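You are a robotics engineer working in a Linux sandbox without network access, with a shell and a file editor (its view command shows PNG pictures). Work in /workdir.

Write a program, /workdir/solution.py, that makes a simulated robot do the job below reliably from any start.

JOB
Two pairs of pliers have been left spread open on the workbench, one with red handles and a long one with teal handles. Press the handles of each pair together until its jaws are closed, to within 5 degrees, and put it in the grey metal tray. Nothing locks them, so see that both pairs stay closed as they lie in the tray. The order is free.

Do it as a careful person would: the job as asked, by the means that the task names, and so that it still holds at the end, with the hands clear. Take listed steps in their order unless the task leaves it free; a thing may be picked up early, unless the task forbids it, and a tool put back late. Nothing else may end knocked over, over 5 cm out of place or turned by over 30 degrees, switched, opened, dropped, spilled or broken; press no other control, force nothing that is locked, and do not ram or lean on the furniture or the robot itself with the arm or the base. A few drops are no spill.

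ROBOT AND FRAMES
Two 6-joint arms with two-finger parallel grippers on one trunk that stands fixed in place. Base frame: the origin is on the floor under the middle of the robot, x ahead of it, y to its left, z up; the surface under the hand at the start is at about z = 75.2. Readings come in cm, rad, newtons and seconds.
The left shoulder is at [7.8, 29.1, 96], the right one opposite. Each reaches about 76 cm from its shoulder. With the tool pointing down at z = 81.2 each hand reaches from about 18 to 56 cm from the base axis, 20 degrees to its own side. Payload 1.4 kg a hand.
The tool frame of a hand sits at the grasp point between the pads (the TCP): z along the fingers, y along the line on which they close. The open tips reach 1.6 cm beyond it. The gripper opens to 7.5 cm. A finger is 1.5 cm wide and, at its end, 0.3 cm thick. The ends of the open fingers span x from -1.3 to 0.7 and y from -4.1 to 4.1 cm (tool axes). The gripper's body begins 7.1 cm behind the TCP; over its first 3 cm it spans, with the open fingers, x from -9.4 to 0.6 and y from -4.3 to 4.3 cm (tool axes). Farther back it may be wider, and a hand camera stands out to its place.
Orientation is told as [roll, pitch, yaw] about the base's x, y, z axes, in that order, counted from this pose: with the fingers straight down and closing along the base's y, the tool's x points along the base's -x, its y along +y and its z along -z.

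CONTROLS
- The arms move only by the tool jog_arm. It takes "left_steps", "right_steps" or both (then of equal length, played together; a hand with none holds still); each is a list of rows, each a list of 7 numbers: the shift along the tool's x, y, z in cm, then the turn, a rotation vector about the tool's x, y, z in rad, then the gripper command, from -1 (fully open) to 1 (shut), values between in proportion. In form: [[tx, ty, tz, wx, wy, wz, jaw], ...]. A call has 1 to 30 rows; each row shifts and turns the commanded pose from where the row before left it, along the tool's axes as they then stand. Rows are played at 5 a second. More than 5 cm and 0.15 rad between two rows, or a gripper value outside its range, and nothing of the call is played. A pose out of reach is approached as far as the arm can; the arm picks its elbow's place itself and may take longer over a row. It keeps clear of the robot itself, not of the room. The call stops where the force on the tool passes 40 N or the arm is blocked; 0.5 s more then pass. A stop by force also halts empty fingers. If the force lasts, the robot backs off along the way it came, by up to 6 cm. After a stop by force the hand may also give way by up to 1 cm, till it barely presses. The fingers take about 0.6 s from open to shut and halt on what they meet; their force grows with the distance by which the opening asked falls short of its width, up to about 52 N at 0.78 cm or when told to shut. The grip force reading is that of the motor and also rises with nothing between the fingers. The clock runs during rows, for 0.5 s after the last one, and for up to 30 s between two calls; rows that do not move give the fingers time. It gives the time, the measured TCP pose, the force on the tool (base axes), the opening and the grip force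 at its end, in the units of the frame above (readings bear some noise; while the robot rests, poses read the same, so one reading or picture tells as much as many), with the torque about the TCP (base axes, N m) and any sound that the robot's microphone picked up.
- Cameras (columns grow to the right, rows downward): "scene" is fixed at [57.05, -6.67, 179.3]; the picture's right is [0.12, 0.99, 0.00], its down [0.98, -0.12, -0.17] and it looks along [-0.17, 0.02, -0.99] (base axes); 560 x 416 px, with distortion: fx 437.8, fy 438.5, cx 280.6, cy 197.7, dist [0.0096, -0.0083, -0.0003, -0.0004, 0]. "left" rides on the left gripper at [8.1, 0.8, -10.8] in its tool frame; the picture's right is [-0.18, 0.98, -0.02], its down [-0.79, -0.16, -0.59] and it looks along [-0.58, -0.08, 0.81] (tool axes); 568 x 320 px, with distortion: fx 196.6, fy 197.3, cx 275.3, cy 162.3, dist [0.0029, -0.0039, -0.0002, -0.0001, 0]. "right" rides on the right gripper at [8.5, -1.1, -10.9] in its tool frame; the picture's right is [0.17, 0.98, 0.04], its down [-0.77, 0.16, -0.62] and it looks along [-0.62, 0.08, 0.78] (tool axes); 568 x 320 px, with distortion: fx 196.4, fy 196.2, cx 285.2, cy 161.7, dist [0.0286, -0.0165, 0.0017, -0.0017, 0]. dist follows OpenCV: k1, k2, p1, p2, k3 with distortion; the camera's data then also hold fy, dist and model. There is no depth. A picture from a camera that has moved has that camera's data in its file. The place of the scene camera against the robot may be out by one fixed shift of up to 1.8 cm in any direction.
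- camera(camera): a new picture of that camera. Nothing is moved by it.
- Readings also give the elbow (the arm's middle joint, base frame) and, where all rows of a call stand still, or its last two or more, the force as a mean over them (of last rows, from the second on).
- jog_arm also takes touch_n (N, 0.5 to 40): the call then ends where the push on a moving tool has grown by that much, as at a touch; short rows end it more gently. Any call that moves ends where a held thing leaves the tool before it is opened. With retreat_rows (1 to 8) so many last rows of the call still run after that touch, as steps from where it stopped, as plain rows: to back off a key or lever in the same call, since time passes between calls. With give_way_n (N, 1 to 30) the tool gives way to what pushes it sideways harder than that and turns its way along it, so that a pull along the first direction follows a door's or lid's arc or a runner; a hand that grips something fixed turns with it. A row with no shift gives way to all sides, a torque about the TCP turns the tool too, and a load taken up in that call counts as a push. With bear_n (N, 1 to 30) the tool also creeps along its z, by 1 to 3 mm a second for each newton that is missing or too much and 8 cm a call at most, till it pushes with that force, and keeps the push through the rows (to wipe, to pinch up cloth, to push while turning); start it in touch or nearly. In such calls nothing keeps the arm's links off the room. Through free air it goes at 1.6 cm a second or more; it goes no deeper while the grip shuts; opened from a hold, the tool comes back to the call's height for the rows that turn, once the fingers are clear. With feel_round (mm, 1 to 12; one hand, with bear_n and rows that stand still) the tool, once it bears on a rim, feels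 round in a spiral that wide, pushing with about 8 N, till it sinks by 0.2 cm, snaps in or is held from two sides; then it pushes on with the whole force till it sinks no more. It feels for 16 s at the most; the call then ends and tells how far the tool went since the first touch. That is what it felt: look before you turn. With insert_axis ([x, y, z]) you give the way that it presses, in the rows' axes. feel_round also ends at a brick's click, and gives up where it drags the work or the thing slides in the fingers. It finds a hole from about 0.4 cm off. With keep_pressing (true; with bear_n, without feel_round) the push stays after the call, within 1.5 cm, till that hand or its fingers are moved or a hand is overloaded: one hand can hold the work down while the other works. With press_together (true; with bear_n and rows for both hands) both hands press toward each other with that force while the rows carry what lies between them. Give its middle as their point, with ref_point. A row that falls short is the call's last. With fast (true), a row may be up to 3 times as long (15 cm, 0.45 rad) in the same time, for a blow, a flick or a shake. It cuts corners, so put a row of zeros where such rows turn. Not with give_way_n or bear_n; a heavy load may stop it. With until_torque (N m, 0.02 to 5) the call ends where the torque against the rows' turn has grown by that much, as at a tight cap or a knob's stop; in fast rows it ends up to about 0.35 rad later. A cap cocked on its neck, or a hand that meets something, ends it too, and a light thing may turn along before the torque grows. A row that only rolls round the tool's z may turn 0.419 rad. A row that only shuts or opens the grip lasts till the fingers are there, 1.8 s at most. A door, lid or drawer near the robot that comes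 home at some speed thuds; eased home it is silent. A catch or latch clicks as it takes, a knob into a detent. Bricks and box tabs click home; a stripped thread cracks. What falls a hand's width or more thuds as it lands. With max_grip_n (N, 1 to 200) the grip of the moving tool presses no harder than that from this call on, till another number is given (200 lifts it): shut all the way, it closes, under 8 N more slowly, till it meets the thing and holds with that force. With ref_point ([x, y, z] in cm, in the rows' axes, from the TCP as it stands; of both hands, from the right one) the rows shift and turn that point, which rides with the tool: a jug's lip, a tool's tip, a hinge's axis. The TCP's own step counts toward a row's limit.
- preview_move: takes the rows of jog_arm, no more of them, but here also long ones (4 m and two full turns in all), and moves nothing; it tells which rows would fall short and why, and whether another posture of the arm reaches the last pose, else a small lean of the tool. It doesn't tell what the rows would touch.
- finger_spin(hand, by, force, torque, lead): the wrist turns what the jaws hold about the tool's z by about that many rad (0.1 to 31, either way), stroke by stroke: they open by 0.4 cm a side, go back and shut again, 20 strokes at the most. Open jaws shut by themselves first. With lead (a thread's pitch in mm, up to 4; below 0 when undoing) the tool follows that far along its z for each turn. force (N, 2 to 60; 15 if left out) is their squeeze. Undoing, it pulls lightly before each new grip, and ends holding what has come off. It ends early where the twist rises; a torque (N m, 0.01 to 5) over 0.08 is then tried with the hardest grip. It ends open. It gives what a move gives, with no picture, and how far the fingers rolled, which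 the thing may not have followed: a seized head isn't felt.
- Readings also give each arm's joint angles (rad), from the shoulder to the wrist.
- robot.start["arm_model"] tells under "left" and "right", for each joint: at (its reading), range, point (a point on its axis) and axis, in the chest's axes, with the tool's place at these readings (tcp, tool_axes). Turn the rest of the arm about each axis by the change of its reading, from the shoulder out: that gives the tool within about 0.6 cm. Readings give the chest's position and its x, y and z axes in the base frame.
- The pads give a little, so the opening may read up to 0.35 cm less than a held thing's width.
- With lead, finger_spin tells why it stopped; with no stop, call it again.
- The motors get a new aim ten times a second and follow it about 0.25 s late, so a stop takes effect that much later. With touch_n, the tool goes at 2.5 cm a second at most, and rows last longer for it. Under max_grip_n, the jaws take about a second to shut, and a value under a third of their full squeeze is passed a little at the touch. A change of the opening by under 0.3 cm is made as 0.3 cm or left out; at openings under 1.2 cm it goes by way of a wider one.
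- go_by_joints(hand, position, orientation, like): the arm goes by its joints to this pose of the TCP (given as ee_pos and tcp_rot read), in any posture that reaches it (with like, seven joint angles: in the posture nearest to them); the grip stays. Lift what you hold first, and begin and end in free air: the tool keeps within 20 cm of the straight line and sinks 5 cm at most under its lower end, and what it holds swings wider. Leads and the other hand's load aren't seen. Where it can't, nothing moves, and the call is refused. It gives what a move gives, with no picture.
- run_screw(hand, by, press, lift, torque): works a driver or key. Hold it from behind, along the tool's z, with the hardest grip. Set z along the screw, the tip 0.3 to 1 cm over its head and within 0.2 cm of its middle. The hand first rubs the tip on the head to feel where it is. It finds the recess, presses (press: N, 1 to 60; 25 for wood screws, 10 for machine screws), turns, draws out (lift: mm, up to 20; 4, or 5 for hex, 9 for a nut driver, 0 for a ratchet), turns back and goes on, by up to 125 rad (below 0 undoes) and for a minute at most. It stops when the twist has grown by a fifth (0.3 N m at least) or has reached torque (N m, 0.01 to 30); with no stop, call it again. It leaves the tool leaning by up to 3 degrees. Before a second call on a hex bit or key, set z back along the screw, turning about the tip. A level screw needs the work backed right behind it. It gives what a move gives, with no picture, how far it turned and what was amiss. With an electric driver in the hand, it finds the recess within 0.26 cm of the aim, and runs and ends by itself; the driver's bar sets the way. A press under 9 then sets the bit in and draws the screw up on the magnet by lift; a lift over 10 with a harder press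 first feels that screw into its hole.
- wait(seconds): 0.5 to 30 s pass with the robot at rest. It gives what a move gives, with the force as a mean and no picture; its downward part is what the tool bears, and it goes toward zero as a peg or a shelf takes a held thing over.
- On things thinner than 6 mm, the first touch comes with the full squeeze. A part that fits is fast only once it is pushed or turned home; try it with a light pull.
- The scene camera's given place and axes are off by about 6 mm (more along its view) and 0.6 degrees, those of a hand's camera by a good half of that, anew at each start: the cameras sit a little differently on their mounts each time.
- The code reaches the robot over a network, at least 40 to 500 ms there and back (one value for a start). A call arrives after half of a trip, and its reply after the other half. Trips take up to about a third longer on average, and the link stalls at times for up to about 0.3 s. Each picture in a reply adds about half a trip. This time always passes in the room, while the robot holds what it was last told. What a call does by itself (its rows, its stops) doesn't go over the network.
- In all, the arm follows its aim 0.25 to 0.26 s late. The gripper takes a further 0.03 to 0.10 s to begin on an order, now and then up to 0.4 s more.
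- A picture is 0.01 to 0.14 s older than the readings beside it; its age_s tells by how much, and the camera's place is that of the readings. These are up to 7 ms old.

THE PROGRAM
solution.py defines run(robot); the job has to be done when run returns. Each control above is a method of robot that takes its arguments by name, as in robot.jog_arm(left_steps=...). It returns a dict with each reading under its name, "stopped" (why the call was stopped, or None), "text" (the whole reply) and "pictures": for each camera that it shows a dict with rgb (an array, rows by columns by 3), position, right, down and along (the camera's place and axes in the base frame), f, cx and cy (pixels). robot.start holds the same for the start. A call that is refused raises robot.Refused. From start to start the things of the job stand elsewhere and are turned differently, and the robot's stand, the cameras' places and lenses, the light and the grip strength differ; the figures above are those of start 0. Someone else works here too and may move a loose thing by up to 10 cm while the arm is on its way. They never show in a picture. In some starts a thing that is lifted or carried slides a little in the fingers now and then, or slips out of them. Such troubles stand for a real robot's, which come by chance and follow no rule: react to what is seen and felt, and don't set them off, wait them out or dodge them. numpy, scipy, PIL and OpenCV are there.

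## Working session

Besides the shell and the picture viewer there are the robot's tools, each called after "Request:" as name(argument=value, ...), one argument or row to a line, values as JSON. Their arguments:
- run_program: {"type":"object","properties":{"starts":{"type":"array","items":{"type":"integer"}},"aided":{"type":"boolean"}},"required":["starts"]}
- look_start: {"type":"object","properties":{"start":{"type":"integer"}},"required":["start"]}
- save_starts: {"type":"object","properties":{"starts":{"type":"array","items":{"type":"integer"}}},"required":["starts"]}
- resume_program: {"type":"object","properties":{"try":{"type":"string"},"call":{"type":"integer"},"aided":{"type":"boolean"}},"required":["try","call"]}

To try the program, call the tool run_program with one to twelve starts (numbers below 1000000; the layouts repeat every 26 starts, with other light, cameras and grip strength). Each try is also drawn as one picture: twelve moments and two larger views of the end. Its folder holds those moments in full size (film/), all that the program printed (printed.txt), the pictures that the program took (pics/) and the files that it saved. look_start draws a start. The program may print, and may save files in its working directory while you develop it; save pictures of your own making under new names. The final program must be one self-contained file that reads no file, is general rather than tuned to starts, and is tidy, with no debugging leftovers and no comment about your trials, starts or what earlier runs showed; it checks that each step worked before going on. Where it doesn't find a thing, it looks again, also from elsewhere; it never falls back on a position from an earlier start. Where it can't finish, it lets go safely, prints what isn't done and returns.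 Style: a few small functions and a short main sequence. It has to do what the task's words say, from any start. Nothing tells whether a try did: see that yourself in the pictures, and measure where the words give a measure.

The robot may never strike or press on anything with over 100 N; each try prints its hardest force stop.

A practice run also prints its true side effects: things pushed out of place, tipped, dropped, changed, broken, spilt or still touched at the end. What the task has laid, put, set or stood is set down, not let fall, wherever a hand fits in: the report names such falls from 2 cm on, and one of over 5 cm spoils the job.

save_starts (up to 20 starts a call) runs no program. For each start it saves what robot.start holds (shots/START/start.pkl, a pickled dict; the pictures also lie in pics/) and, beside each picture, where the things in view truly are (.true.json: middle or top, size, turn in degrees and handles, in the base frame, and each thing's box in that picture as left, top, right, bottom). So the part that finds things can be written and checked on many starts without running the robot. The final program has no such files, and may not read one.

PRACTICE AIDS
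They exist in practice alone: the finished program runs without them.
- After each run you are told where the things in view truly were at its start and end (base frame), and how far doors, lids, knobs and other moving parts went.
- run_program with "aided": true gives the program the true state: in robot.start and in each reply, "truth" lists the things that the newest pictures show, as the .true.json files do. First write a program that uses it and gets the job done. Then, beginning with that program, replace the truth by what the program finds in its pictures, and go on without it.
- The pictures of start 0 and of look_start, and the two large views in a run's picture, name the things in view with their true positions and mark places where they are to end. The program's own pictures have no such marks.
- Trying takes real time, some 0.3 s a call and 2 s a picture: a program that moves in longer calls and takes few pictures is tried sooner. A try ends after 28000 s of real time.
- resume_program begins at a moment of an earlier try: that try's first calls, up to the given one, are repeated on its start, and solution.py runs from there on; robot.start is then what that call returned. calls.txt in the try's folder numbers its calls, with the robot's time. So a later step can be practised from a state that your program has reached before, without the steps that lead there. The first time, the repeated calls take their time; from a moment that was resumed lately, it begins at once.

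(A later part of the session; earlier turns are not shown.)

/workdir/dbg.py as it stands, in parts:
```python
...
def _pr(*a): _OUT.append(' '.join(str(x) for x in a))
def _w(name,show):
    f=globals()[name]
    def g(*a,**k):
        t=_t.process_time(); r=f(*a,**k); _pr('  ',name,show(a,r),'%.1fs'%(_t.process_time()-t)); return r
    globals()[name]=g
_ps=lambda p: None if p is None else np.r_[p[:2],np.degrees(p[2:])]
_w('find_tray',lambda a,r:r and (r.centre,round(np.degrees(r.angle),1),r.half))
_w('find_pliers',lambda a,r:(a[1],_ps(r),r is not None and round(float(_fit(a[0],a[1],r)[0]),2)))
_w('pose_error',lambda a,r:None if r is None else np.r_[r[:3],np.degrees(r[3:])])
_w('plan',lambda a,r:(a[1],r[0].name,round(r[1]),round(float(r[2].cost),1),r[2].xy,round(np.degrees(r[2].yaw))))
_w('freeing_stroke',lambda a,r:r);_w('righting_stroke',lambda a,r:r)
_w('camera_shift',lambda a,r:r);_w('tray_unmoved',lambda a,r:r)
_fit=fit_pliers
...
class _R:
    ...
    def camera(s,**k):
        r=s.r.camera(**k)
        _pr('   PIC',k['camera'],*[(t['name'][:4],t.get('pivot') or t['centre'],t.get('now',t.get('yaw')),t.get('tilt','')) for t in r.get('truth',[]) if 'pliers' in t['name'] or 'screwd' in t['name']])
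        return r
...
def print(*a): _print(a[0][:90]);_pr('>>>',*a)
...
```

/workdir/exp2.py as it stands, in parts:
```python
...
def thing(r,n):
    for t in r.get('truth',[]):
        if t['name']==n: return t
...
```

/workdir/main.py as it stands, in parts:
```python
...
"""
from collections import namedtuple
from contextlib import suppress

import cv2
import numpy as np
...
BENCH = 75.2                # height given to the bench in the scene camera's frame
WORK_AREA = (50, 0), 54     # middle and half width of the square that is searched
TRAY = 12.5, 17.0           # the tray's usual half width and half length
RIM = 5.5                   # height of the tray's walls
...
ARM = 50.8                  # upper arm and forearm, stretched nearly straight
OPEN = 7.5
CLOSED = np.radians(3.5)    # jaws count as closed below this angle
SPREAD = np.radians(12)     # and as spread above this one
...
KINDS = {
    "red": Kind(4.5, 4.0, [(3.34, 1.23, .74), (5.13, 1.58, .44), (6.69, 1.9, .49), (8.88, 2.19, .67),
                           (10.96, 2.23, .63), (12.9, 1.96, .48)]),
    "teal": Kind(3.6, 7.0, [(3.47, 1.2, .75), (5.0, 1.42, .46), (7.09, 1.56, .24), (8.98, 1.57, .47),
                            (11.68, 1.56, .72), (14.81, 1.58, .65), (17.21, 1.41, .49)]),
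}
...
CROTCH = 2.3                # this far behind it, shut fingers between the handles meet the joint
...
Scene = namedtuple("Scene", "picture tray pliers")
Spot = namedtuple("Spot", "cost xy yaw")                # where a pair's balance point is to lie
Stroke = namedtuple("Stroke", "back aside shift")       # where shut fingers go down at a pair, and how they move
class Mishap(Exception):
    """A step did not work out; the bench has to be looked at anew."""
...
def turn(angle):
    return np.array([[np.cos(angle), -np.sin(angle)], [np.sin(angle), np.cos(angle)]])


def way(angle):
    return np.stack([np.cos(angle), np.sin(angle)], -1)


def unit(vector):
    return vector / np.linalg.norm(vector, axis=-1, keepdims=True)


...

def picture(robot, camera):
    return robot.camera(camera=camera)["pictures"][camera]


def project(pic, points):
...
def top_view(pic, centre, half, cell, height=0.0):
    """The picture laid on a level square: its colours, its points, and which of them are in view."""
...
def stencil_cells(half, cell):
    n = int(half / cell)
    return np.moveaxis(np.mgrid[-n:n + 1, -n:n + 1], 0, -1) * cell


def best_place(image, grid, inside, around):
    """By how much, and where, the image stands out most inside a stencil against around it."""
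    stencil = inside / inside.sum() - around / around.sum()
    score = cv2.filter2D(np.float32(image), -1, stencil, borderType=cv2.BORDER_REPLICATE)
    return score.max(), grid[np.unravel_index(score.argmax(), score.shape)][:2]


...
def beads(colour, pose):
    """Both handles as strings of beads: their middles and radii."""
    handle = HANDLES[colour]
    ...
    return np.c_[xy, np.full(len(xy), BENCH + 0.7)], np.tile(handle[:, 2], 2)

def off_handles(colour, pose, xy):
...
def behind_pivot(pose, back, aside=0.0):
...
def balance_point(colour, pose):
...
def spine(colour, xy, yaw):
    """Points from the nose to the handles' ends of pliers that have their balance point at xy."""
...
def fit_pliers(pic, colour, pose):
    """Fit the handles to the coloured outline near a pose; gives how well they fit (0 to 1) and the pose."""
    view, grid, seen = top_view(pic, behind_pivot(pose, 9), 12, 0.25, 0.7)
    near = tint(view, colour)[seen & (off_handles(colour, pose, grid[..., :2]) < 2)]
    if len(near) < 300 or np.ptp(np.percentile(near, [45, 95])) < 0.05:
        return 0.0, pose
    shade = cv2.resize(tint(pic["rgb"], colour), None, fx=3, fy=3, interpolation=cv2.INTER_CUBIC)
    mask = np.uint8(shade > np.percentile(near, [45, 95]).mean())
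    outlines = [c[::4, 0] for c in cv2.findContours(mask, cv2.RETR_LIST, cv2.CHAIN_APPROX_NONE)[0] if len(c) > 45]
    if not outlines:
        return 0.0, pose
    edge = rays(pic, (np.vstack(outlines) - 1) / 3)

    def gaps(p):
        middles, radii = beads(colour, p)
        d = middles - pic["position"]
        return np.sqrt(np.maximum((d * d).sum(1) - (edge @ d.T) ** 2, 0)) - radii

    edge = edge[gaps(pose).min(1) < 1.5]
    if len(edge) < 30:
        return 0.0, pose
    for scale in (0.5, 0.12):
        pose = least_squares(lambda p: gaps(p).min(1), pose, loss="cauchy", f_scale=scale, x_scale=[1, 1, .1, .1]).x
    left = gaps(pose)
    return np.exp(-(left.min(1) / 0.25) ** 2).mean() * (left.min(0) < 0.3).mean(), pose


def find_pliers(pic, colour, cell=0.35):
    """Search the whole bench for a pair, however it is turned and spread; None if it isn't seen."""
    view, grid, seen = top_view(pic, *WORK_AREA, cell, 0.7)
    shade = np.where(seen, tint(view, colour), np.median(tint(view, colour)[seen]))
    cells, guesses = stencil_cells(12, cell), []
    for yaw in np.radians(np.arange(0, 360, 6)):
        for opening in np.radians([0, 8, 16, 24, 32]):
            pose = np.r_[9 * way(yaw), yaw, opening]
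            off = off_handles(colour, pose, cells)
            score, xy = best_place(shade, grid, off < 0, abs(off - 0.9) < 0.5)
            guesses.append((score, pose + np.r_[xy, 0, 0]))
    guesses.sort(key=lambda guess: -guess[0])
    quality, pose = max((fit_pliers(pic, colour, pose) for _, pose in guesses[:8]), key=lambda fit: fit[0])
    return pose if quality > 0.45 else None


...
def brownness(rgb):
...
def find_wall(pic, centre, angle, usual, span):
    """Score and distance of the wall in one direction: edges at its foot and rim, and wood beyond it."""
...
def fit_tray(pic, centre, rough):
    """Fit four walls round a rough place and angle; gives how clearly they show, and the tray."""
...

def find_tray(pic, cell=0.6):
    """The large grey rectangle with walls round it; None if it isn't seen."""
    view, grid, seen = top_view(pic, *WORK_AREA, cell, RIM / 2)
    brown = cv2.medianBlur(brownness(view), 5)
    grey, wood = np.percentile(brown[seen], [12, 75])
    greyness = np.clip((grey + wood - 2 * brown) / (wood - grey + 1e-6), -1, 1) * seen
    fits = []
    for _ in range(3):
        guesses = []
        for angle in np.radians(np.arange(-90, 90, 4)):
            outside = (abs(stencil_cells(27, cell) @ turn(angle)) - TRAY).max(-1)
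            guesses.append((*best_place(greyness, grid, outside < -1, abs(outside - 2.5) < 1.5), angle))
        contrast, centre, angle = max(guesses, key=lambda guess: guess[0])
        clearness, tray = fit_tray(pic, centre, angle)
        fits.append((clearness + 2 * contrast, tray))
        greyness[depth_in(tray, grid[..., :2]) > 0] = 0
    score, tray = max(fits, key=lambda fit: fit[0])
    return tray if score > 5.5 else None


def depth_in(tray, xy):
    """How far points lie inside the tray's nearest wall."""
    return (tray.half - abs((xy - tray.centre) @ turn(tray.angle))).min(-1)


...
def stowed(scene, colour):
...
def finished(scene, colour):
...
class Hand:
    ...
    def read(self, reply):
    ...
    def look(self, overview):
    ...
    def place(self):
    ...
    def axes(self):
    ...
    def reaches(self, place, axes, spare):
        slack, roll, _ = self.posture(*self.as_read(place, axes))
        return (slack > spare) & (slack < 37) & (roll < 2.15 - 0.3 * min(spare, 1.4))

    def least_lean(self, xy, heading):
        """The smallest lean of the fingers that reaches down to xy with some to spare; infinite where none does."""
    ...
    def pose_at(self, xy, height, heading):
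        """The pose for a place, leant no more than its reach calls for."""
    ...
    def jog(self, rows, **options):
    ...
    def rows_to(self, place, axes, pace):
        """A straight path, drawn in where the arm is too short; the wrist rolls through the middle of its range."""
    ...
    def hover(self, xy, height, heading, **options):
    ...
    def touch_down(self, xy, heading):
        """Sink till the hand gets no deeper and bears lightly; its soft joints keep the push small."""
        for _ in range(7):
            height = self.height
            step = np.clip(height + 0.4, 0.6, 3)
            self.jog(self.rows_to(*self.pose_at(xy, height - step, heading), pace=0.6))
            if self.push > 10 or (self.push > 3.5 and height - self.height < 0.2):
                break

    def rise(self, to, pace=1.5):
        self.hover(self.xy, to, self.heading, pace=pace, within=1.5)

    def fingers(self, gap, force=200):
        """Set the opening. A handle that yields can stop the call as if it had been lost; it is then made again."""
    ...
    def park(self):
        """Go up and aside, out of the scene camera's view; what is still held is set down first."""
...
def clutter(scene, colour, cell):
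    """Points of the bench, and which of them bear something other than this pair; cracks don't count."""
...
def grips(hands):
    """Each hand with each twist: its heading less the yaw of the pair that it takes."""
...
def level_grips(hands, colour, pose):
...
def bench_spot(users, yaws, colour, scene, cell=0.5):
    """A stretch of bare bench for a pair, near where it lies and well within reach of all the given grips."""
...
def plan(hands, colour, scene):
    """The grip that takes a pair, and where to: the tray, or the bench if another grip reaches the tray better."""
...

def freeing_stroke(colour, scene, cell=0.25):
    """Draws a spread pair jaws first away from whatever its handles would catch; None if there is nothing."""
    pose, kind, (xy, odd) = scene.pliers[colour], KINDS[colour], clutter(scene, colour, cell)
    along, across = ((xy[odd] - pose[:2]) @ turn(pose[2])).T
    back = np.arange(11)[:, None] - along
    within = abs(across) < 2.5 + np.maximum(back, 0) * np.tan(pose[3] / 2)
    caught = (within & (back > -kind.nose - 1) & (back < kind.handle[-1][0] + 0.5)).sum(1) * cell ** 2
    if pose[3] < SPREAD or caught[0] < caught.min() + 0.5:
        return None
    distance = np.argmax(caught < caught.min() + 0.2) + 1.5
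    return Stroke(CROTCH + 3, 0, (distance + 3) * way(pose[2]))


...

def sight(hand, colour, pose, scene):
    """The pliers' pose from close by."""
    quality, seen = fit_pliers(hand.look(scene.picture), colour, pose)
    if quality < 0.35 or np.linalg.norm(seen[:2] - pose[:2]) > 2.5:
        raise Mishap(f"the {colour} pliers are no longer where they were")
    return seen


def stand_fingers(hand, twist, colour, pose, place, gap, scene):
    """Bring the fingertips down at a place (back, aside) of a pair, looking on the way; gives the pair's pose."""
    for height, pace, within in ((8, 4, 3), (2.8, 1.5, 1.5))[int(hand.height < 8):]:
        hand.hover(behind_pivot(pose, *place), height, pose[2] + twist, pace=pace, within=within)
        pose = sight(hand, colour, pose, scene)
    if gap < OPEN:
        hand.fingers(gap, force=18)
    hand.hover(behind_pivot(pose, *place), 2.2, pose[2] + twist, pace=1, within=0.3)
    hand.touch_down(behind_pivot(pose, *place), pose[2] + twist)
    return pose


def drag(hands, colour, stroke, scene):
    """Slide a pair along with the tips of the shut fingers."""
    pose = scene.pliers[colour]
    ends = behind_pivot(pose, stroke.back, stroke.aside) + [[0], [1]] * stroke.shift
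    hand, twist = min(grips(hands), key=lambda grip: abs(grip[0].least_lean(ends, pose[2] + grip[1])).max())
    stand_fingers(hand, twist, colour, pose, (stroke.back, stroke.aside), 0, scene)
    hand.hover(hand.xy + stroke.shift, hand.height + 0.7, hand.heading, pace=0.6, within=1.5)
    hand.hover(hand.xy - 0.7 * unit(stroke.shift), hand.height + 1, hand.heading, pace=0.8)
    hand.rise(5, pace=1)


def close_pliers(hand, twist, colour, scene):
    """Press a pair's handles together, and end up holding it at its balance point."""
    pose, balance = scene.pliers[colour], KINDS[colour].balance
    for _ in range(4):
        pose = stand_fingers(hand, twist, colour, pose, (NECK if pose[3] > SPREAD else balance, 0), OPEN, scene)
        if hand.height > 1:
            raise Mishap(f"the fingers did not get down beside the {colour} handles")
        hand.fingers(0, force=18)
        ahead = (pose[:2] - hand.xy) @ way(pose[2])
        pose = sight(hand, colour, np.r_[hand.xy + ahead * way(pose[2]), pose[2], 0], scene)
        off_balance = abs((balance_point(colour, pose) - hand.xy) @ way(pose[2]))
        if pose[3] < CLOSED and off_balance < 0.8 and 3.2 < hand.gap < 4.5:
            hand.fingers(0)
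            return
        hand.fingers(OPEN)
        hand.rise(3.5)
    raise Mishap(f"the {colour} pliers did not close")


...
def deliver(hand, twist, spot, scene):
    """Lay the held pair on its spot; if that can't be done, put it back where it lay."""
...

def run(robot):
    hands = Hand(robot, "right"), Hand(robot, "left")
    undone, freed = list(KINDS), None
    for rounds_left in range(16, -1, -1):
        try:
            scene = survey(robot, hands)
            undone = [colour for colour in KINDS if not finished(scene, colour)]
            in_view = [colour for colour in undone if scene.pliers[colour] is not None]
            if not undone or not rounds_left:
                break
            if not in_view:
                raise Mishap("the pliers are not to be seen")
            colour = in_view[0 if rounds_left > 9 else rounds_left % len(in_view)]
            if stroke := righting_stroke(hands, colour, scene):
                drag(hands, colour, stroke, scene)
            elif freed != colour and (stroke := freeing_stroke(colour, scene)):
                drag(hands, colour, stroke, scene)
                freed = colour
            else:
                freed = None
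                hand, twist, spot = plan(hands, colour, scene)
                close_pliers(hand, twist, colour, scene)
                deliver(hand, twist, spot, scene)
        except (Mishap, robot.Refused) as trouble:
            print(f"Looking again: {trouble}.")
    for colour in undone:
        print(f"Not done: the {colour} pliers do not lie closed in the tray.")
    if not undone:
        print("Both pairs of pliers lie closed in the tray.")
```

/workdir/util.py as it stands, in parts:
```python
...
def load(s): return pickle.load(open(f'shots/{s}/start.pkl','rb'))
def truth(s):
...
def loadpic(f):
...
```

Request:
run_program(
  starts=[38],
  aided=true,
)

```text
start 38: the program ran to its end; ended at 17 s after 39 calls; force stops 0; side effects: none; picture: runs/012_start38/film.png
truly, at the start (base frame, cm): combination pliers handle middle [38.6, 18.0, 75.3], turned to 32.0 degrees (shut 0.0, open 32.0); combination pliers middle [34.4, 17.3, 75.3], turned 81.0 degrees; copper scrap tray top [60.5, -6.4, 74.9], turned 83.0 degrees; long pliers handle middle [34.3, -10.0, 75.3], turned to 32.0 degrees (shut 0.0, open 32.0); long pliers middle [29.6, -11.6, 75.3], turned 83.0 degrees; tied copper hank middle [61.2, 23.3, 75.8], turned 99.0 degrees; copper scrap tray middle [60.5, -6.4, 77.5], turned 83.0 degrees; bent washer's raised half middle [57.3, 34.8, 74.8], turned to 0.0 degrees (shut 0.0, open 30.0); bent washer middle [56.5, 36.0, 74.8], turned 123.0 degrees; long screwdriver middle [40.8, -32.0, 75.5], turned 105.0 degrees; steel hammer middle [46.6, 41.1, 76.0], turned 59.0 degrees; tied copper hank middle [19.3, -40.4, 75.8], turned 64.0 degrees; scrap scale tare button middle [52.1, -44.3, 76.5], slid to -0.0 (shut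 0.0, open 0.2)
truly, at the end (base frame, cm): combination pliers handle middle [38.6, 18.0, 75.3], turned to 32.0 degrees (shut 0.0, open 32.0); combination pliers middle [34.4, 17.3, 75.3], turned 81.0 degrees; copper scrap tray top [60.5, -6.4, 74.9], turned 83.0 degrees; long pliers handle middle [34.3, -10.0, 75.3], turned to 32.0 degrees (shut 0.0, open 32.0); long pliers middle [29.6, -11.6, 75.3], turned 83.0 degrees; tied copper hank middle [19.3, -40.4, 75.8], turned 64.0 degrees; long screwdriver middle [40.8, -32.0, 75.5], turned 105.0 degrees; steel hammer middle [46.6, 41.1, 76.0], turned 59.0 degrees; scrap scale tare button middle [52.1, -44.3, 76.5], slid to -0.0 (shut 0.0, open 0.2)
truly, parts that move: combination pliers handle turns from 0 (shut) to 32 (open) degrees: 32 at the start, 32 to 32 on the way, 32 at the end; long pliers handle turns from 0 (shut) to 32 (open) degrees: 32 at the start, 32 to 32 on the way, 32 at the end; bent washer's raised half turns from 0 (shut) to 30 (open) degrees: 0 at the start, 0 to 0 on the way, 0 at the end; scrap scale tare button slides from 0 (shut) to 2 (open) mm: -0 at the start, -0 to -0 on the way, -0 at the end
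```

```bash
cd /workdir && head -c 900 runs/012_start38/out.txt; echo; cut -c1-190 runs/012_start38/out.txt | sed -n '10,13p'
```

```text
-25 60 right hand would fall short: row 2, 3, 4, 5, 6, 7, 8, 9, 10, 11, 12, 13, 14, 15, 16, 17, 18, 19, 20, 21, 22, 23, 24, 25 (row 2: joint 6 at its end (1 is at the shoulder); short by 0.1 cm and 0.07 rad; no clear posture reaches the last pose from here)
-25 90 right hand would fall short: row 19, 20, 21, 22, 23, 24, 25 (row 19: the arm would meet the robot's body; short by 0.6 cm and 0.0 rad; no clear posture reaches the last pose from here)
-25 120 right hand would fall short: row 20, 21, 22, 23, 24, 25 (row 20: the arm would meet the robot's body; short by 1.0 cm and 0.0 rad; no clear posture reaches the last pose from here)
-25 150 right hand would fall short: row 22, 23, 24, 25 (row 22: the arm would meet the robot's body; short by 0.9 cm and 0.0 rad; no clear posture reaches the last pose from here)
-25 180 right hand would fall short: row 22, 23, 24, 25 (row 22: the arm would m
-12 60 right hand would fall short: row 2, 3, 4, 5, 6, 7, 8, 9, 10, 11, 12, 13, 14, 15, 16, 17, 18, 19, 20, 21, 22, 23, 24, 25 (row 2: joint 6 at its end (1 is at the shoulder); short by 0.1
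-12 90 right hand would fall short: row 11, 12, 13, 14, 15, 16, 17, 18, 19, 20, 21, 22, 23, 24, 25 (row 11: joint 6 at its end (1 is at the shoulder); short by 1.1 cm and 0.0 rad; no clear p
-12 120 right hand would fall short: row 20, 21, 22, 23, 24, 25 (row 20: the arm would meet the robot's body; short by 1.0 cm and 0.0 rad; no clear posture reaches the last pose from here)
-12 150 right hand would fall short: row 22, 23, 24, 25 (row 22: the arm would meet the robot's body; short by 0.9 cm and 0.0 rad; no clear posture reaches the last pose from here)
```

```bash
cd /workdir && sed -E 's/^(-?[0-9]+ [0-9]+) .*\(row ([0-9]+): ([^;(]*).*/\1 \2 \3/' runs/012_start38/out.txt | awk '{printf "%s %s x=%d %s %s|", $1,$2,41-$3,$4,$5; if(NR%9==0)print ""}'; grep -B8 "^170.3" runs/011_start38/dbg.txt | grep pose_error
```

```text
-25 60 x=39 joint 6|-25 90 x=22 the arm|-25 120 x=21 the arm|-25 150 x=19 the arm|-25 180 x=19 the arm|-25 210 x=19 the arm|-25 240 x=21 the arm|-25 270 x=22 the arm|-25 300 x=26 the arm|
-12 60 x=39 joint 6|-12 90 x=30 joint 6|-12 120 x=21 the arm|-12 150 x=19 the arm|-12 180 x=16 the arm|-12 210 x=19 the arm|-12 240 x=21 the arm|-12 270 x=22 the arm|-12 300 x=26 the arm|
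0 60 x=40 joint 4|0 90 x=40 joint 4|0 120 x=40 joint 4|0 150 x=40 joint 4|0 180 x=40 joint 4|0 210 x=40 joint 4|0 240 x=40 joint 4|0 270 x=40 joint 4|0 300 x=40 joint 4|
12 60 x=40 joint 4|12 90 x=40 joint 4|12 120 x=40 joint 4|12 150 x=40 joint 4|12 180 x=40 joint 4|12 210 x=40 joint 4|12 240 x=40 joint 4|12 270 x=40 joint 4|12 300 x=40 joint 4|
   pose_error [ 0.69 -2.51  0.61 -2.01  3.02  1.26] 0.3s
```

```bash
cd /workdir && ls runs/011_start38/pics | tr '\n' ' ' | sed 's/[0-9a-z_]*.json //g' | cut -c1-900; cat > t5.py <<'E'
import sys,glob,main,util,numpy as np
from main import *
np.set_printoptions(precision=2,suppress=True,linewidth=200)
_f=main.fit_tray
def f(pic,c,a):
    r=_f(pic,c,a);t=r[1]
    print('   ',c,round(np.degrees(a)),round(r[0],2),t.centre,round(np.degrees(t.angle),1),t.half,np.array([find_wall(pic,c,t.angle+k*np.pi/2,TRAY[k%2],TRAY[1-k%2]-4)[0] for k in range(4)]));return r
main.fit_tray=f
for p in sys.argv[1:]:
    print(p);print(find_tray(util.loadpic(p)))
E
python3 t5.py $(ls runs/011_start38/pics/*.png | tail -5) $(ls runs/011_start38/pics/*scene.png | sed -n 2p)
```

```text
000_left.png 000_right.png 000_scene.png 004_scene.png 007_left.png 009_left.png 016_left.png 022_left.png 024_scene.png 036_scene.png 039_right.png 041_right.png 048_right.png 055_right.png 064_scene.png 067_right.png 069_right.png 073_scene.png 076_right.png 078_right.png 095_scene.png 098_right.png 100_right.png 116_scene.png 118_right.png 122_scene.png 124_left.png 136_scene.png 138_right.png 140_right.png 144_left.png 146_left.png 148_scene.png 150_right.png 152_right.png 156_left.png 158_left.png 160_scene.png 162_right.png 164_right.png 168_left.png 170_left.png 172_scene.png 174_right.png 176_right.png 180_left.png 182_left.png 184_scene.png 186_right.png 188_right.png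 191_left.png 194_left.png 196_scene.png 198_right.png 200_right.png 203_left.png 206_left.png 208_scene.png 210_right.png 212_right.png 215_left.png 218_left.png 220_scene.png 222_right.png 224_right.png 227_left.p
runs/011_start38/pics/244_scene.png
    [72.2 -3. ] 82 2.86 [72.04 -2.75] 86.0 [11.56 15.73] [1.32 1.17 0.2  0.17]
    [ 4.4 11.4] 2 2.14 [ 3.1  11.53] 0.0 [13.   15.73] [1.26 0.07 0.66 0.15]
    [  4.4 -19.8] -2 2.41 [  3.   -26.27] 0.0 [13.   15.73] [1.11 0.15 0.83 0.32]
None
runs/011_start38/pics/246_right.png
    [67.4  7.8] -46 1.92 [67.7   7.29] -42.0 [11.56 15.73] [0.21 0.17 1.3  0.24]
    [89.6 24. ] 46 1.88 [85.81 20.98] 43.0 [11.56 15.73] [0.17 1.24 0.15 0.32]
    [ 61.4 -32.4] -10 1.96 [ 63.96 -31.53] -10.5 [11.56 15.73] [0.36 0.3  0.45 0.84]
None
runs/011_start38/pics/248_right.png
    [72.8 -0.6] 66 1.97 [75.28  1.5 ] 81.0 [11.56 15.73] [0.47 0.93 0.17 0.4 ]
    [ 70.4 -16.2] 78 2.34 [ 73.08 -15.98] 82.5 [11.56 15.73] [0.26 1.08 0.64 0.36]
    [ 59.6 -37.2] 78 2.62 [ 56.62 -31.94] 79.0 [13.3  15.73] [0.66 0.34 1.   0.61]
None
runs/011_start38/pics/251_left.png
    [78.2 32.4] 46 2.13 [75.45 31.11] 40.0 [11.56 15.73] [0.18 1.27 0.38 0.3 ]
    [68.6 -7.2] -10 2.7 [71.63 -6.33] -4.0 [11.56 15.73] [0.36 1.21 0.58 0.55]
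    [68.  -2.4] 82 2.37 [68.42 -1.69] 86.5 [11.56 15.73] [1.03 0.5  0.4  0.45]
None
runs/011_start38/pics/253_left.png
    [103.4 -16.8] -90 1.38 [ 98.53 -19.06] -90.0 [11.56 15.73] [0.37 0.3  0.36 0.35]
    [68.6 -6. ] -2 3.4 [69.05 -6.15] -3.5 [11.56 15.73] [0.4  1.4  1.02 0.59]
    [103.4 -52.8] -90 0.72 [ 96.2  -56.53] -96.0 [11.56 15.73] [0.07 0.08 0.46 0.11]
None
runs/011_start38/pics/004_scene.png
    [61.4 -6.6] -6 5.11 [61.98 -7.58] -7.5 [11.3 18.5] [1.25 1.65 1.2  1.02]
    [ 4.4 11.4] 2 2.14 [ 3.1  11.63] 0.0 [13.   15.73] [1.26 0.07 0.66 0.15]
    [  4.4 -19.8] -2 2.42 [  3.   -26.27] 0.0 [13.   15.73] [1.12 0.15 0.82 0.33]
Tray(centre=array([61.98, -7.58]), angle=np.float64(-0.13089969389957473), half=array([11.3, 18.5]))
```

Request:
save_starts(
  starts=[52,53,54,55,56,57,58,59,60,61,62,63,64,65,66,67,68,69,70,71],
)

```text
shots/52: start.pkl, pics/000_scene.true.json, pics/000_right.true.json, pics/000_left.true.json
shots/53: start.pkl, pics/000_scene.true.json, pics/000_right.true.json, pics/000_left.true.json
shots/54: start.pkl, pics/000_scene.true.json, pics/000_right.true.json, pics/000_left.true.json
shots/55: start.pkl, pics/000_scene.true.json, pics/000_right.true.json, pics/000_left.true.json
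shots/56: start.pkl, pics/000_scene.true.json, pics/000_right.true.json, pics/000_left.true.json
shots/57: start.pkl, 
shots/58: start.pkl, 
shots/59: start.pkl, pics/000_scene.true.json, pics/000_right.true.json, pics/000_left.true.json
shots/60: start.pkl, pics/000_scene.true.json, pics/000_right.true.json, pics/000_left.true.json
shots/61: start.pkl, pics/000_scene.true.json, pics/000_right.true.json, pics/000_left.true.json
shots/62: start.pkl, pics/000_scene.true.json, pics/000_right.true.json, pics/000_left.true.json
shots/63: start.pkl, pics/000_scene.true.json, pics/000_right.true.json, pics/000_left.true.json
shots/64: start.pkl, pics/000_scene.true.json, pics/000_right.true.json, pics/000_left.true.json
shots/65: start.pkl, 
shots/66: start.pkl, pics/000_scene.true.json, pics/000_right.true.json, pics/000_left.true.json
shots/67: start.pkl, pics/000_scene.true.json, pics/000_right.true.json, pics/000_left.true.json
shots/68: start.pkl, pics/000_scene.true.json, pics/000_right.true.json, pics/000_left.true.json
shots/69: start.pkl, pics/000_scene.true.json, pics/000_right.true.json, pics/000_left.true.json
shots/70: start.pkl, pics/000_scene.true.json, pics/000_right.true.json, pics/000_left.true.json
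shots/71: start.pkl, pics/000_scene.true.json, pics/000_right.true.json, pics/000_left.true.json
```

Request:
save_starts(
  starts=[72,73,74,75,76,77,78,79,80,81,82,83,84,85,86,87,88,89,90,91],
)

```text
shots/72: start.pkl, pics/000_scene.true.json, pics/000_right.true.json, pics/000_left.true.json
shots/73: start.pkl, pics/000_scene.true.json, pics/000_right.true.json, pics/000_left.true.json
shots/74: start.pkl, pics/000_scene.true.json, pics/000_right.true.json, pics/000_left.true.json
shots/75: start.pkl, pics/000_scene.true.json, pics/000_right.true.json, pics/000_left.true.json
shots/76: start.pkl, pics/000_scene.true.json, pics/000_right.true.json, pics/000_left.true.json
shots/77: start.pkl, pics/000_scene.true.json, pics/000_right.true.json, pics/000_left.true.json
shots/78: start.pkl, pics/000_scene.true.json, pics/000_right.true.json, pics/000_left.true.json
shots/79: start.pkl, pics/000_scene.true.json, pics/000_right.true.json, pics/000_left.true.json
shots/80: start.pkl, pics/000_scene.true.json, pics/000_right.true.json, pics/000_left.true.json
shots/81: start.pkl, pics/000_scene.true.json, pics/000_right.true.json, pics/000_left.true.json
shots/82: start.pkl, pics/000_scene.true.json, pics/000_right.true.json, pics/000_left.true.json
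shots/83: start.pkl, 
shots/84: start.pkl, 
shots/85: start.pkl, 
shots/86: start.pkl, pics/000_scene.true.json, pics/000_right.true.json, pics/000_left.true.json
shots/87: start.pkl, pics/000_scene.true.json, pics/000_right.true.json, pics/000_left.true.json
shots/88: start.pkl, pics/000_scene.true.json, pics/000_right.true.json, pics/000_left.true.json
shots/89: start.pkl, pics/000_scene.true.json, pics/000_right.true.json, pics/000_left.true.json
shots/90: start.pkl, pics/000_scene.true.json, pics/000_right.true.json, pics/000_left.true.json
shots/91: start.pkl, 
```

Request:
save_starts(
  starts=[92,93,94,95,96,97,98,99,100,101,102,103,104,105,106,107,108,109,110,111],
)

```text
shots/92: start.pkl, pics/000_scene.true.json, pics/000_right.true.json, pics/000_left.true.json
shots/93: start.pkl, pics/000_scene.true.json, pics/000_right.true.json, pics/000_left.true.json
shots/94: start.pkl, pics/000_scene.true.json, pics/000_right.true.json, pics/000_left.true.json
shots/95: start.pkl, pics/000_scene.true.json, pics/000_right.true.json, pics/000_left.true.json
shots/96: start.pkl, pics/000_scene.true.json, pics/000_right.true.json, pics/000_left.true.json
shots/97: start.pkl, pics/000_scene.true.json, pics/000_right.true.json, pics/000_left.true.json
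shots/98: start.pkl, pics/000_scene.true.json, pics/000_right.true.json, pics/000_left.true.json
shots/99: start.pkl, pics/000_scene.true.json, pics/000_right.true.json, pics/000_left.true.json
shots/100: start.pkl, pics/000_scene.true.json, pics/000_right.true.json, pics/000_left.true.json
shots/101: start.pkl, 
shots/102: start.pkl, pics/000_scene.true.json, pics/000_right.true.json, pics/000_left.true.json
shots/103: start.pkl, pics/000_scene.true.json, pics/000_right.true.json, pics/000_left.true.json
shots/104: start.pkl, pics/000_scene.true.json, pics/000_right.true.json, pics/000_left.true.json
shots/105: start.pkl, pics/000_scene.true.json, pics/000_right.true.json, pics/000_left.true.json
shots/106: start.pkl, pics/000_scene.true.json, pics/000_right.true.json, pics/000_left.true.json
shots/107: start.pkl, pics/000_scene.true.json, pics/000_right.true.json, pics/000_left.true.json
shots/108: start.pkl, pics/000_scene.true.json, pics/000_right.true.json, pics/000_left.true.json
shots/109: start.pkl, 
shots/110: start.pkl, 
shots/111: start.pkl, 
```

```bash
cd /workdir && cp main.py main_v2.py && python3 - <<'E'
s=open('main.py').read()
def rep(a,b):
    global s
    assert s.count(a)==1,(s.count(a),a)
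    s=s.replace(a,b)
def between(a,b,new):
    global s
    i=s.index(a); j=s.index(b,i) if b else len(s)
    s=s[:i]+new+s[j:]
rep('''Spot = namedtuple''','''Find = namedtuple("Find", "quality xy thing")           # quality runs from 0 to about 1
Spot = namedtuple''')
rep('''    for scale in (0.5, 0.12):
        pose = least_squares(lambda p: gaps(p).min(1), pose, loss="cauchy", f_scale=scale, x_scale=[1, 1, .1, .1]).x
''','''    limits = np.r_[pose[:3] - [4, 4, 0.5], -0.1], np.r_[pose[:3] + [4, 4, 0.5], 0.8]
    for scale in (0.5, 0.12):
        pose = least_squares(lambda p: gaps(p).min(1), pose, bounds=limits,
                             loss="cauchy", f_scale=scale, x_scale=[1, 1, .1, .1]).x
''')
rep('''however it is turned and spread; None if it isn't seen."""''','''however it is turned and spread."""''')
rep('''    return pose if quality > 0.45 else None
''','''    return Find(quality, behind_pivot(pose, 8), pose)
''')
between('def find_tray','def depth_in','''def find_tray(pic, cell=0.6):
    """The large grey rectangle with walls round it."""
    view, grid, seen = top_view(pic, *WORK_AREA, cell, RIM / 2)
    brown = cv2.medianBlur(brownness(view), 5)
    grey, wood = np.percentile(brown[seen], [12, 75])
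    greyness = np.clip((grey + wood - 2 * brown) / (wood - grey + 1e-6), -1, 1) * seen * (grid[..., 0] > BODY)
    finds = []
    for _ in range(2):
        for sector in np.radians(np.arange(-90, 90, 5)).reshape(6, -1):
            guesses = []
            for angle in sector:
                outside = (abs(stencil_cells(27, cell) @ turn(angle)) - TRAY).max(-1)
                guesses.append((*best_place(greyness, grid, outside < -1, abs(outside - 2.5) < 1.5), angle))
            contrast, centre, angle = best(guesses)
            clearness, tray = fit_tray(pic, centre, angle)
            finds.append(Find((clearness + 2 * contrast) / 8, tray.centre, tray))
        greyness[depth_in(best(finds).thing, grid[..., :2]) > 0] = 0
    return best(finds)


''')
rep('''def picture(robot, camera):''','''def best(candidates):
    return max(candidates, key=lambda candidate: candidate[0])


def picture(robot, camera):''')
rep('''max((fit_pliers(pic, colour, pose) for _, pose in guesses[:8]), key=lambda fit: fit[0])''','''best(fit_pliers(pic, colour, pose) for _, pose in guesses[:8])''')
rep('''OPEN = 7.5
''','''BODY = 21.5                 # the robot's base keeps the hands this far ahead of its axis
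OPEN = 7.5
''')
rep('''        return (slack > spare) & (slack < 37) & (roll < 2.15 - 0.3 * min(spare, 1.4))''',
'''        off_body = place[..., 0] - 6 * abs(axes[0, 0]) - BODY
        return (np.minimum(slack, off_body) > spare) & (slack < 37) & (roll < 2.15 - 0.3 * min(spare, 1.4))''')
between('        for _ in range(7):\n            height = self.height','    def rise','''        stalls = 0
        for _ in range(7):
            height = self.height
            step = np.clip(height + 0.4, 0.7, 3)
            self.jog(self.rows_to(*self.pose_at(xy, height - step, heading), pace=0.6))
            stalls = stalls + 1 if self.push > 3.5 and height - self.height < 0.2 else 0
            if self.push > 15 or stalls == (1 if self.height < 0.8 else 2):
                break

''')
between('def freeing_stroke','def sight','''def closing_stroke(hands, colour, scene):
    """Pushes a pair that lies open in the tray by its far handle, till the near one bears on a wall."""
    if not stowed(scene, colour):
        return None
    pose, back = scene.pliers[colour], KINDS[colour].balance + 1.5
    far_side = np.sign(way(pose[2] + np.pi / 2) @ pose[:2])
    aside, inward = far_side * (3.9 + back * np.tan(pose[3] / 2)), way(pose[2] - far_side * np.pi / 2)
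    lengths = np.arange(0, 20, 0.25)
    path = behind_pivot(pose, back, aside) + lengths[:, None] * inward
    pushed = sum(off_handles(c, scene.pliers[c], path).min() < 0 for c in KINDS if stowed(scene, c))
    return Stroke(back, aside, max([2, *lengths[depth_in(scene.tray, path) > 4 * pushed]]) * inward)


def righting_stroke(hands, colour, scene):
    """Draws a pair off the tray's wall, or into reach, by the slot between its handles."""
    pose, tray, slot = scene.pliers[colour], scene.tray, KINDS[colour].balance + 1
    middle = balance_point(colour, pose)
    if depth_in(tray, middle) > 0:
        return None if stowed(scene, colour) else Stroke(slot, 0, 5 * unit(tray.centre - middle))
    at_wall = depth_in(tray, middle) > -5 or depth_in(tray, spine(colour, middle, pose[2])).max() > -1
    if at_wall or not level_grips(hands, colour, pose):
        spot = min((bench_spot([grip], [pose[2]], colour, scene) for grip in grips(hands)), key=lambda s: s.cost)
        if spot.xy is not None:
            return Stroke(slot, 0, min(np.linalg.norm(spot.xy - middle) + 1.5, 12) * unit(spot.xy - middle))
    return None


def freeing_stroke(hands, colour, scene, cell=0.25):
    """Draws a pair jaws first away from whatever its handles or the fingers would catch."""
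    pose, kind, (xy, odd) = scene.pliers[colour], KINDS[colour], clutter(scene, colour, cell)
    distances = [0] + [d for d in range(1, 11) if level_grips(hands, colour, pose + np.r_[d * way(pose[2]), 0, 0])]
    along, across = ((xy[odd] - pose[:2]) @ turn(pose[2])).T
    back = np.c_[distances] - along
    reach = np.maximum(2.5 + back.clip(0) * np.tan(pose[3] / 2), 4.5 * ((back > 2) & (back < kind.balance + 1.5)))
    caught = ((abs(across) < reach) & (back > -kind.nose - 1) & (back < kind.handle[-1][0] + 0.5)).sum(1) * cell ** 2
    if stowed(scene, colour) or caught[0] < caught.min() + 0.5:
        return None
    return Stroke(CROTCH + 3, 0, (distances[np.argmax(caught < caught.min() + 0.2)] + 4) * way(pose[2]))


# Each gives None where it is not called for, and is made at most so many times on a pair.
STROKES = {closing_stroke: 3, righting_stroke: 4, freeing_stroke: 2}


# ---------------------------------------------------------------- the steps

def locate(hands, overview, find):
    """Find a thing in the overview; while doubt remains, look with the hands as well. None if it isn't seen."""
    found = find(overview)
    lookouts = np.mgrid[40:63:22, -24:25:16].reshape(2, -1).T.astype(float)
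    lookouts = lookouts[np.linalg.norm(lookouts - found.xy - [6, 0], axis=1).argsort()]
    for xy, enough in zip(lookouts, np.linspace(0.7, 0.45, len(lookouts))):
        if found.quality > enough:
            break
        hand = max(hands, key=lambda h: h.side * xy[1])
        hand.hover(xy, 13, -hand.side * np.pi / 2)
        found = best([found, find(hand.look(overview))])
        hand.park()
    return found.thing if found.quality > 0.45 else None


def survey(robot, hands):
    """Clear the view, and find the tray and both pairs."""
    for hand in hands:
        hand.park()
    overview = picture(robot, "scene")
    tray = locate(hands, overview, find_tray)
    if tray is None:
        raise Mishap("the tray is not to be seen")
    return Scene(overview, tray, {c: locate(hands, overview, partial(find_pliers, colour=c)) for c in KINDS})


''')
rep("from contextlib import suppress\n","from contextlib import suppress\nfrom functools import partial\n")
rep("from collections import namedtuple","from collections import Counter, namedtuple")
rep("def stand_fingers(hand, twist, colour, pose, place, gap, scene):","def stand_fingers(hand, twist, colour, pose, place, scene):")
rep('''    if gap < OPEN:
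        hand.fingers(gap, force=18)
''','')
rep("else balance, 0), OPEN, scene)","else balance, 0), scene)")
between('def drag','def close_pliers','''def drag(hands, colour, stroke, scene):
    """Slide a pair along with the tips of the shut fingers."""
    pose = scene.pliers[colour]
    ends = behind_pivot(pose, stroke.back, stroke.aside) + [[0], [1]] * stroke.shift

    def ease(hand, twist):
        over_rim = depth_in(scene.tray, ends) * depth_in(scene.tray, ends - 6 * way(pose[2] + twist)) < 0
        return -abs(hand.least_lean(ends, pose[2] + twist)).max() - 0.4 * abs(np.sin(twist)) - over_rim.any()

    _, hand, twist = best((ease(h, t), h, t) for h in hands for t in np.radians(np.arange(0, 360, 30)))
    hand.fingers(0, force=18)
    stand_fingers(hand, twist, colour, pose, (stroke.back, stroke.aside), scene)
    hand.hover(ends[1], hand.height + 0.4, hand.heading, pace=0.6, within=0.7)
    hand.hover(ends[1] - unit(stroke.shift), hand.height + 1, hand.heading, pace=0.8)
    hand.rise(5, pace=1)


''')
between('def run(robot):',None,'''def advance(hands, colour, scene, made):
    """Do the next thing that a pair needs: a stroke if it lies badly, else close it and take it on."""
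    for planner, most in STROKES.items():
        if made[planner, colour] < most and (stroke := planner(hands, colour, scene)):
            drag(hands, colour, stroke, scene)
            made[planner, colour] += 1
            return
    if depth_in(scene.tray, balance_point(colour, scene.pliers[colour])) > -4:
        raise Mishap(f"the tray's walls keep the fingers from the {colour} pliers")
    hand, twist, spot = plan(hands, colour, scene)
    close_pliers(hand, twist, colour, scene)
    deliver(hand, twist, spot, scene)


def run(robot):
    hands = Hand(robot, "right"), Hand(robot, "left")
    undone, made = list(KINDS), Counter()
    for rounds_left in range(16, -1, -1):
        try:
            scene = survey(robot, hands)
            undone = [colour for colour in KINDS if not finished(scene, colour)]
            in_view = [colour for colour in undone if scene.pliers[colour] is not None]
            if not undone or not rounds_left:
                break
            if not in_view:
                raise Mishap("the pliers are not to be seen")
            advance(hands, in_view[0 if rounds_left > 9 else rounds_left % len(in_view)], scene, made)
        except (Mishap, robot.Refused) as trouble:
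            print(f"Looking again: {trouble}.")
    for colour in undone:
        print(f"Not done: the {colour} pliers do not lie closed in the tray.")
    if not undone:
        print("Both pairs of pliers lie closed in the tray.")
''')
open('main.py','w').write(s)
d=open('dbg.py').read()
d=d.replace("r and (r.centre,round(np.degrees(r.angle),1),r.half)","(r.xy,round(np.degrees(r.thing.angle),1),r.thing.half,round(float(r.quality),2))")
d=d.replace("(a[1],_ps(r),r is not None and round(float(_fit(a[0],a[1],r)[0]),2))","(_ps(r.thing),round(float(r.quality),2))")
d=d.replace("_w('righting_stroke',lambda a,r:r)","_w('righting_stroke',lambda a,r:r);_w('closing_stroke',lambda a,r:r)\nSTROKES={globals()[f.__name__]:n for f,n in STROKES.items()}")
d=d.replace("r=f(*a,**k); _pr(","r=f(*a,**k); (r is None and 'stroke' in name) or _pr(")
d=d.replace(" or 'screwd' in t['name']","")
open('dbg.py','w').write(d)
E
nproc; cat > t6.py <<'E'
import os,sys,pickle,time,numpy as np,cv2,util
cv2.setNumThreads(1)
from main import *
from multiprocessing import Pool
class R: pass
def one(s):
    st=util.load(s);r=R();r.start=st;pic=st['pictures']['scene']
    t=time.process_time();f=find_tray(pic);t=time.process_time()-t
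    hands=Hand(r,'right'),Hand(r,'left')
    return s,f,{c:find_pliers(pic,c) for c in KINDS},[(h.error,h.mount) for h in hands],t
if __name__=='__main__':
    S=sorted(int(d) for d in os.listdir('shots'))
    with Pool(os.cpu_count()) as p: res=p.map(one,S)
    pickle.dump(res,open('cache2.pkl','wb'))
E
time OMP_NUM_THREADS=1 OPENBLAS_NUM_THREADS=1 timeout 570 python3 t6.py
```

```text
2
real	6m23.154s
user	11m51.396s
sys	0m7.311s
```

```bash
cd /workdir && cat > t7.py <<'E'
import pickle,numpy as np,util
from main import *
np.set_printoptions(precision=2,suppress=True,linewidth=200)
res=pickle.load(open('cache2.pkl','rb'))
rows=[]
for s,f,pl,hs,t in res:
    T=util.truth(s); tr=T and (T.get('copper scrap tray_top') or T.get('copper scrap tray'))
    e=None
    if tr:
        c=np.array(tr.get('top',tr.get('centre')))[:2]; e=np.r_[f.xy-c,(np.degrees(f.thing.angle)+90-tr['yaw']+90)%180-90]
    bad=f.quality<.75 or (e is not None and (abs(e[:2]).max()>3.5 or abs(e[2])>2.5)) or abs(f.thing.half-TRAY).max()>2.2 or abs(f.thing.angle)>.3 or any(not h[0].any() or not h[1].any() for h in hs)
    if bad: print(s,round(f.quality,2),f.xy,round(np.degrees(f.thing.angle)),f.thing.half,e,[(bool(h[0].any()),h[1]) for h in hs])
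    rows.append((f.quality,t))
print(len(rows),np.percentile(rows,[0,5,50,100],axis=0).T)
E
python3 t7.py; python3 - <<'E'
import util
from main import *
for p in ['244_scene','246_right','248_right','253_left']: print(find_tray(util.loadpic(f'runs/011_start38/pics/{p}.png')))
E
```

```text
16 0.69 [ 62.13 -18.34] 87 [11.56 13.65] [-1.37 -6.34 89.  ] [(True, array([-0.5,  0.2,  0.1])), (True, array([-0.2,  0.1, -0.3]))]
61 0.72 [66.29 -7.31] 3 [13.55 18.45] [ 2.39 -0.11  0.  ] [(True, array([-0.2, -0.1,  0.3])), (True, array([-0.3, -0.1,  0.4]))]
63 0.8 [65.82 -6.37] -6 [10.6  17.05] [ 3.72 -0.87  0.5 ] [(True, array([-0.8,  0.2,  0.8])), (True, array([ 0. , -0.2, -0.1]))]
79 0.73 [63.02 -6.27] -8 [12.2  16.55] [ 1.62 -0.47  0.5 ] [(True, array([-0.2,  0. ,  0.6])), (True, array([ 0.1,  0.1, -0.8]))]
83 0.98 [ 69.27 -11.86] -6 [10.45 17.75] None [(True, array([ 0.1,  0.2, -0.4])), (False, array([-0.2, -0.2, -0.2]))]
100 0.9 [67.26 -7.42] -1 [12.75 16.5 ] [-0.14  0.58  0.  ] [(True, array([0.5, 0.1, 0.2])), (True, array([0., 0., 0.]))]
106 [[0.69 0.79 0.99 1.24]
 [3.16 3.18 3.25 3.42]]
Find(quality=np.float64(0.8018216043710709), xy=array([66.80768251, -9.35725243]), thing=Tray(centre=array([66.80768251, -9.35725243]), angle=np.float64(-0.06981317007977318), half=array([11.  , 18.55])))
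Find(quality=np.float64(0.4114847965538502), xy=array([71.3342131 , 11.41403277]), thing=Tray(centre=array([71.3342131 , 11.41403277]), angle=np.float64(-0.7330382858376184), half=array([11.5625, 15.725 ])))
Find(quality=np.float64(0.5877686440944672), xy=array([70.13660099, -4.51869238]), thing=Tray(centre=array([70.13660099, -4.51869238]), angle=np.float64(-0.1308996938995747), half=array([11.4, 16.1])))
Find(quality=np.float64(0.615808941423893), xy=array([69.05400628, -6.1530018 ]), thing=Tray(centre=array([69.05400628, -6.1530018 ]), angle=np.float64(-0.061086523819801536), half=array([11.5625, 15.725 ])))
```

```bash
cd /workdir && cat > t8.py <<'E'
import pickle,numpy as np,util,cv2,sys
from main import *
res={r[0]:r for r in pickle.load(open('cache2.pkl','rb'))}
tiles=[]
for s in map(int,sys.argv[1:]):
    _,f,pl,hs,t=res[s];pic=util.load(s)['pictures']['scene'];im=pic['rgb'].copy();t=f.thing
    c=t.centre+(np.array([[1,1],[1,-1],[-1,-1],[-1,1]])*t.half)@turn(t.angle).T
    cv2.polylines(im,[np.int32(project(pic,np.c_[c,np.full(4,BENCH+RIM)]))],True,(0,255,0),1)
    for k,p in pl.items():
        for u in project(pic,beads(k,p.thing)[0][::6]): cv2.circle(im,tuple(map(int,u)),1,(255,255,0),-1)
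    cv2.putText(im,f'{s} {f.quality:.2f} '+' '.join('%.2f'%p.quality for p in pl.values()),(5,20),0,.6,(0,255,0),2)
    tiles.append(cv2.resize(im,(448,333)))
cv2.imwrite('a.png',np.vstack([np.hstack(tiles[i:i+3]) for i in range(0,len(tiles),3)])[...,::-1])
E
python3 t8.py 16 61 63 79 83 100; python3 t5.py shots/16/pics/000_scene.png
```

```text
shots/16/pics/000_scene.png
    [ 60.2 -18. ] -90 3.54 [ 62.13 -18.34] -93.0 [11.56 13.65] [1.57 1.07 0.24 0.66]
    [63.8 -8.4] -40 1.53 [ 60.42 -11.76] -25.0 [11.56 15.73] [0.36 0.43 0.43 0.31]
    [ 61.4 -54. ] -5 2.66 [ 62.83 -56.62] 10.0 [10.45 15.73] [0.67 1.01 0.82 0.15]
    [ 60.8 -54. ] 0 2.82 [ 63.32 -56.46] 12.0 [10.35 15.73] [0.71 1.1  0.87 0.15]
    [65.6 -4.2] 55 1.98 [65.69 -4.91] 70.0 [11.56 15.73] [0.5  0.63 0.32 0.54]
    [ 60.2 -18. ] 85 3.54 [ 62.13 -18.34] 87.0 [11.56 13.65] [0.24 0.66 1.57 1.07]
    [ 66.2 -51. ] -80 2.65 [ 67.73 -51.37] -78.5 [11.56 15.73] [0.41 0.2  0.95 1.08]
    [ 60.2 -54. ] -60 2.06 [ 57.42 -53.77] -75.0 [11.56 15.73] [0.19 0.7  0.72 0.45]
    [ 61.4 -54. ] -5 2.66 [ 62.83 -56.62] 10.0 [10.45 15.73] [0.67 1.01 0.82 0.15]
    [ 60.8 -54. ] 0 2.82 [ 63.32 -56.46] 12.0 [10.35 15.73] [0.71 1.1  0.87 0.15]
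    [ 63.2 -54. ] 30 2.46 [ 63.56 -56.31] 15.0 [10.55 15.73] [0.62 0.88 0.81 0.16]
    [65.6 -3.6] 60 2.12 [65.85 -4.33] 75.0 [11.56 15.73] [0.48 0.78 0.32 0.54]
Find(quality=np.float64(0.6854597013443708), xy=array([ 62.13, -18.34]), thing=Tray(centre=array([ 62.13, -18.34]), angle=np.float64(1.5184364492350668), half=array([11.56, 13.65])))
```

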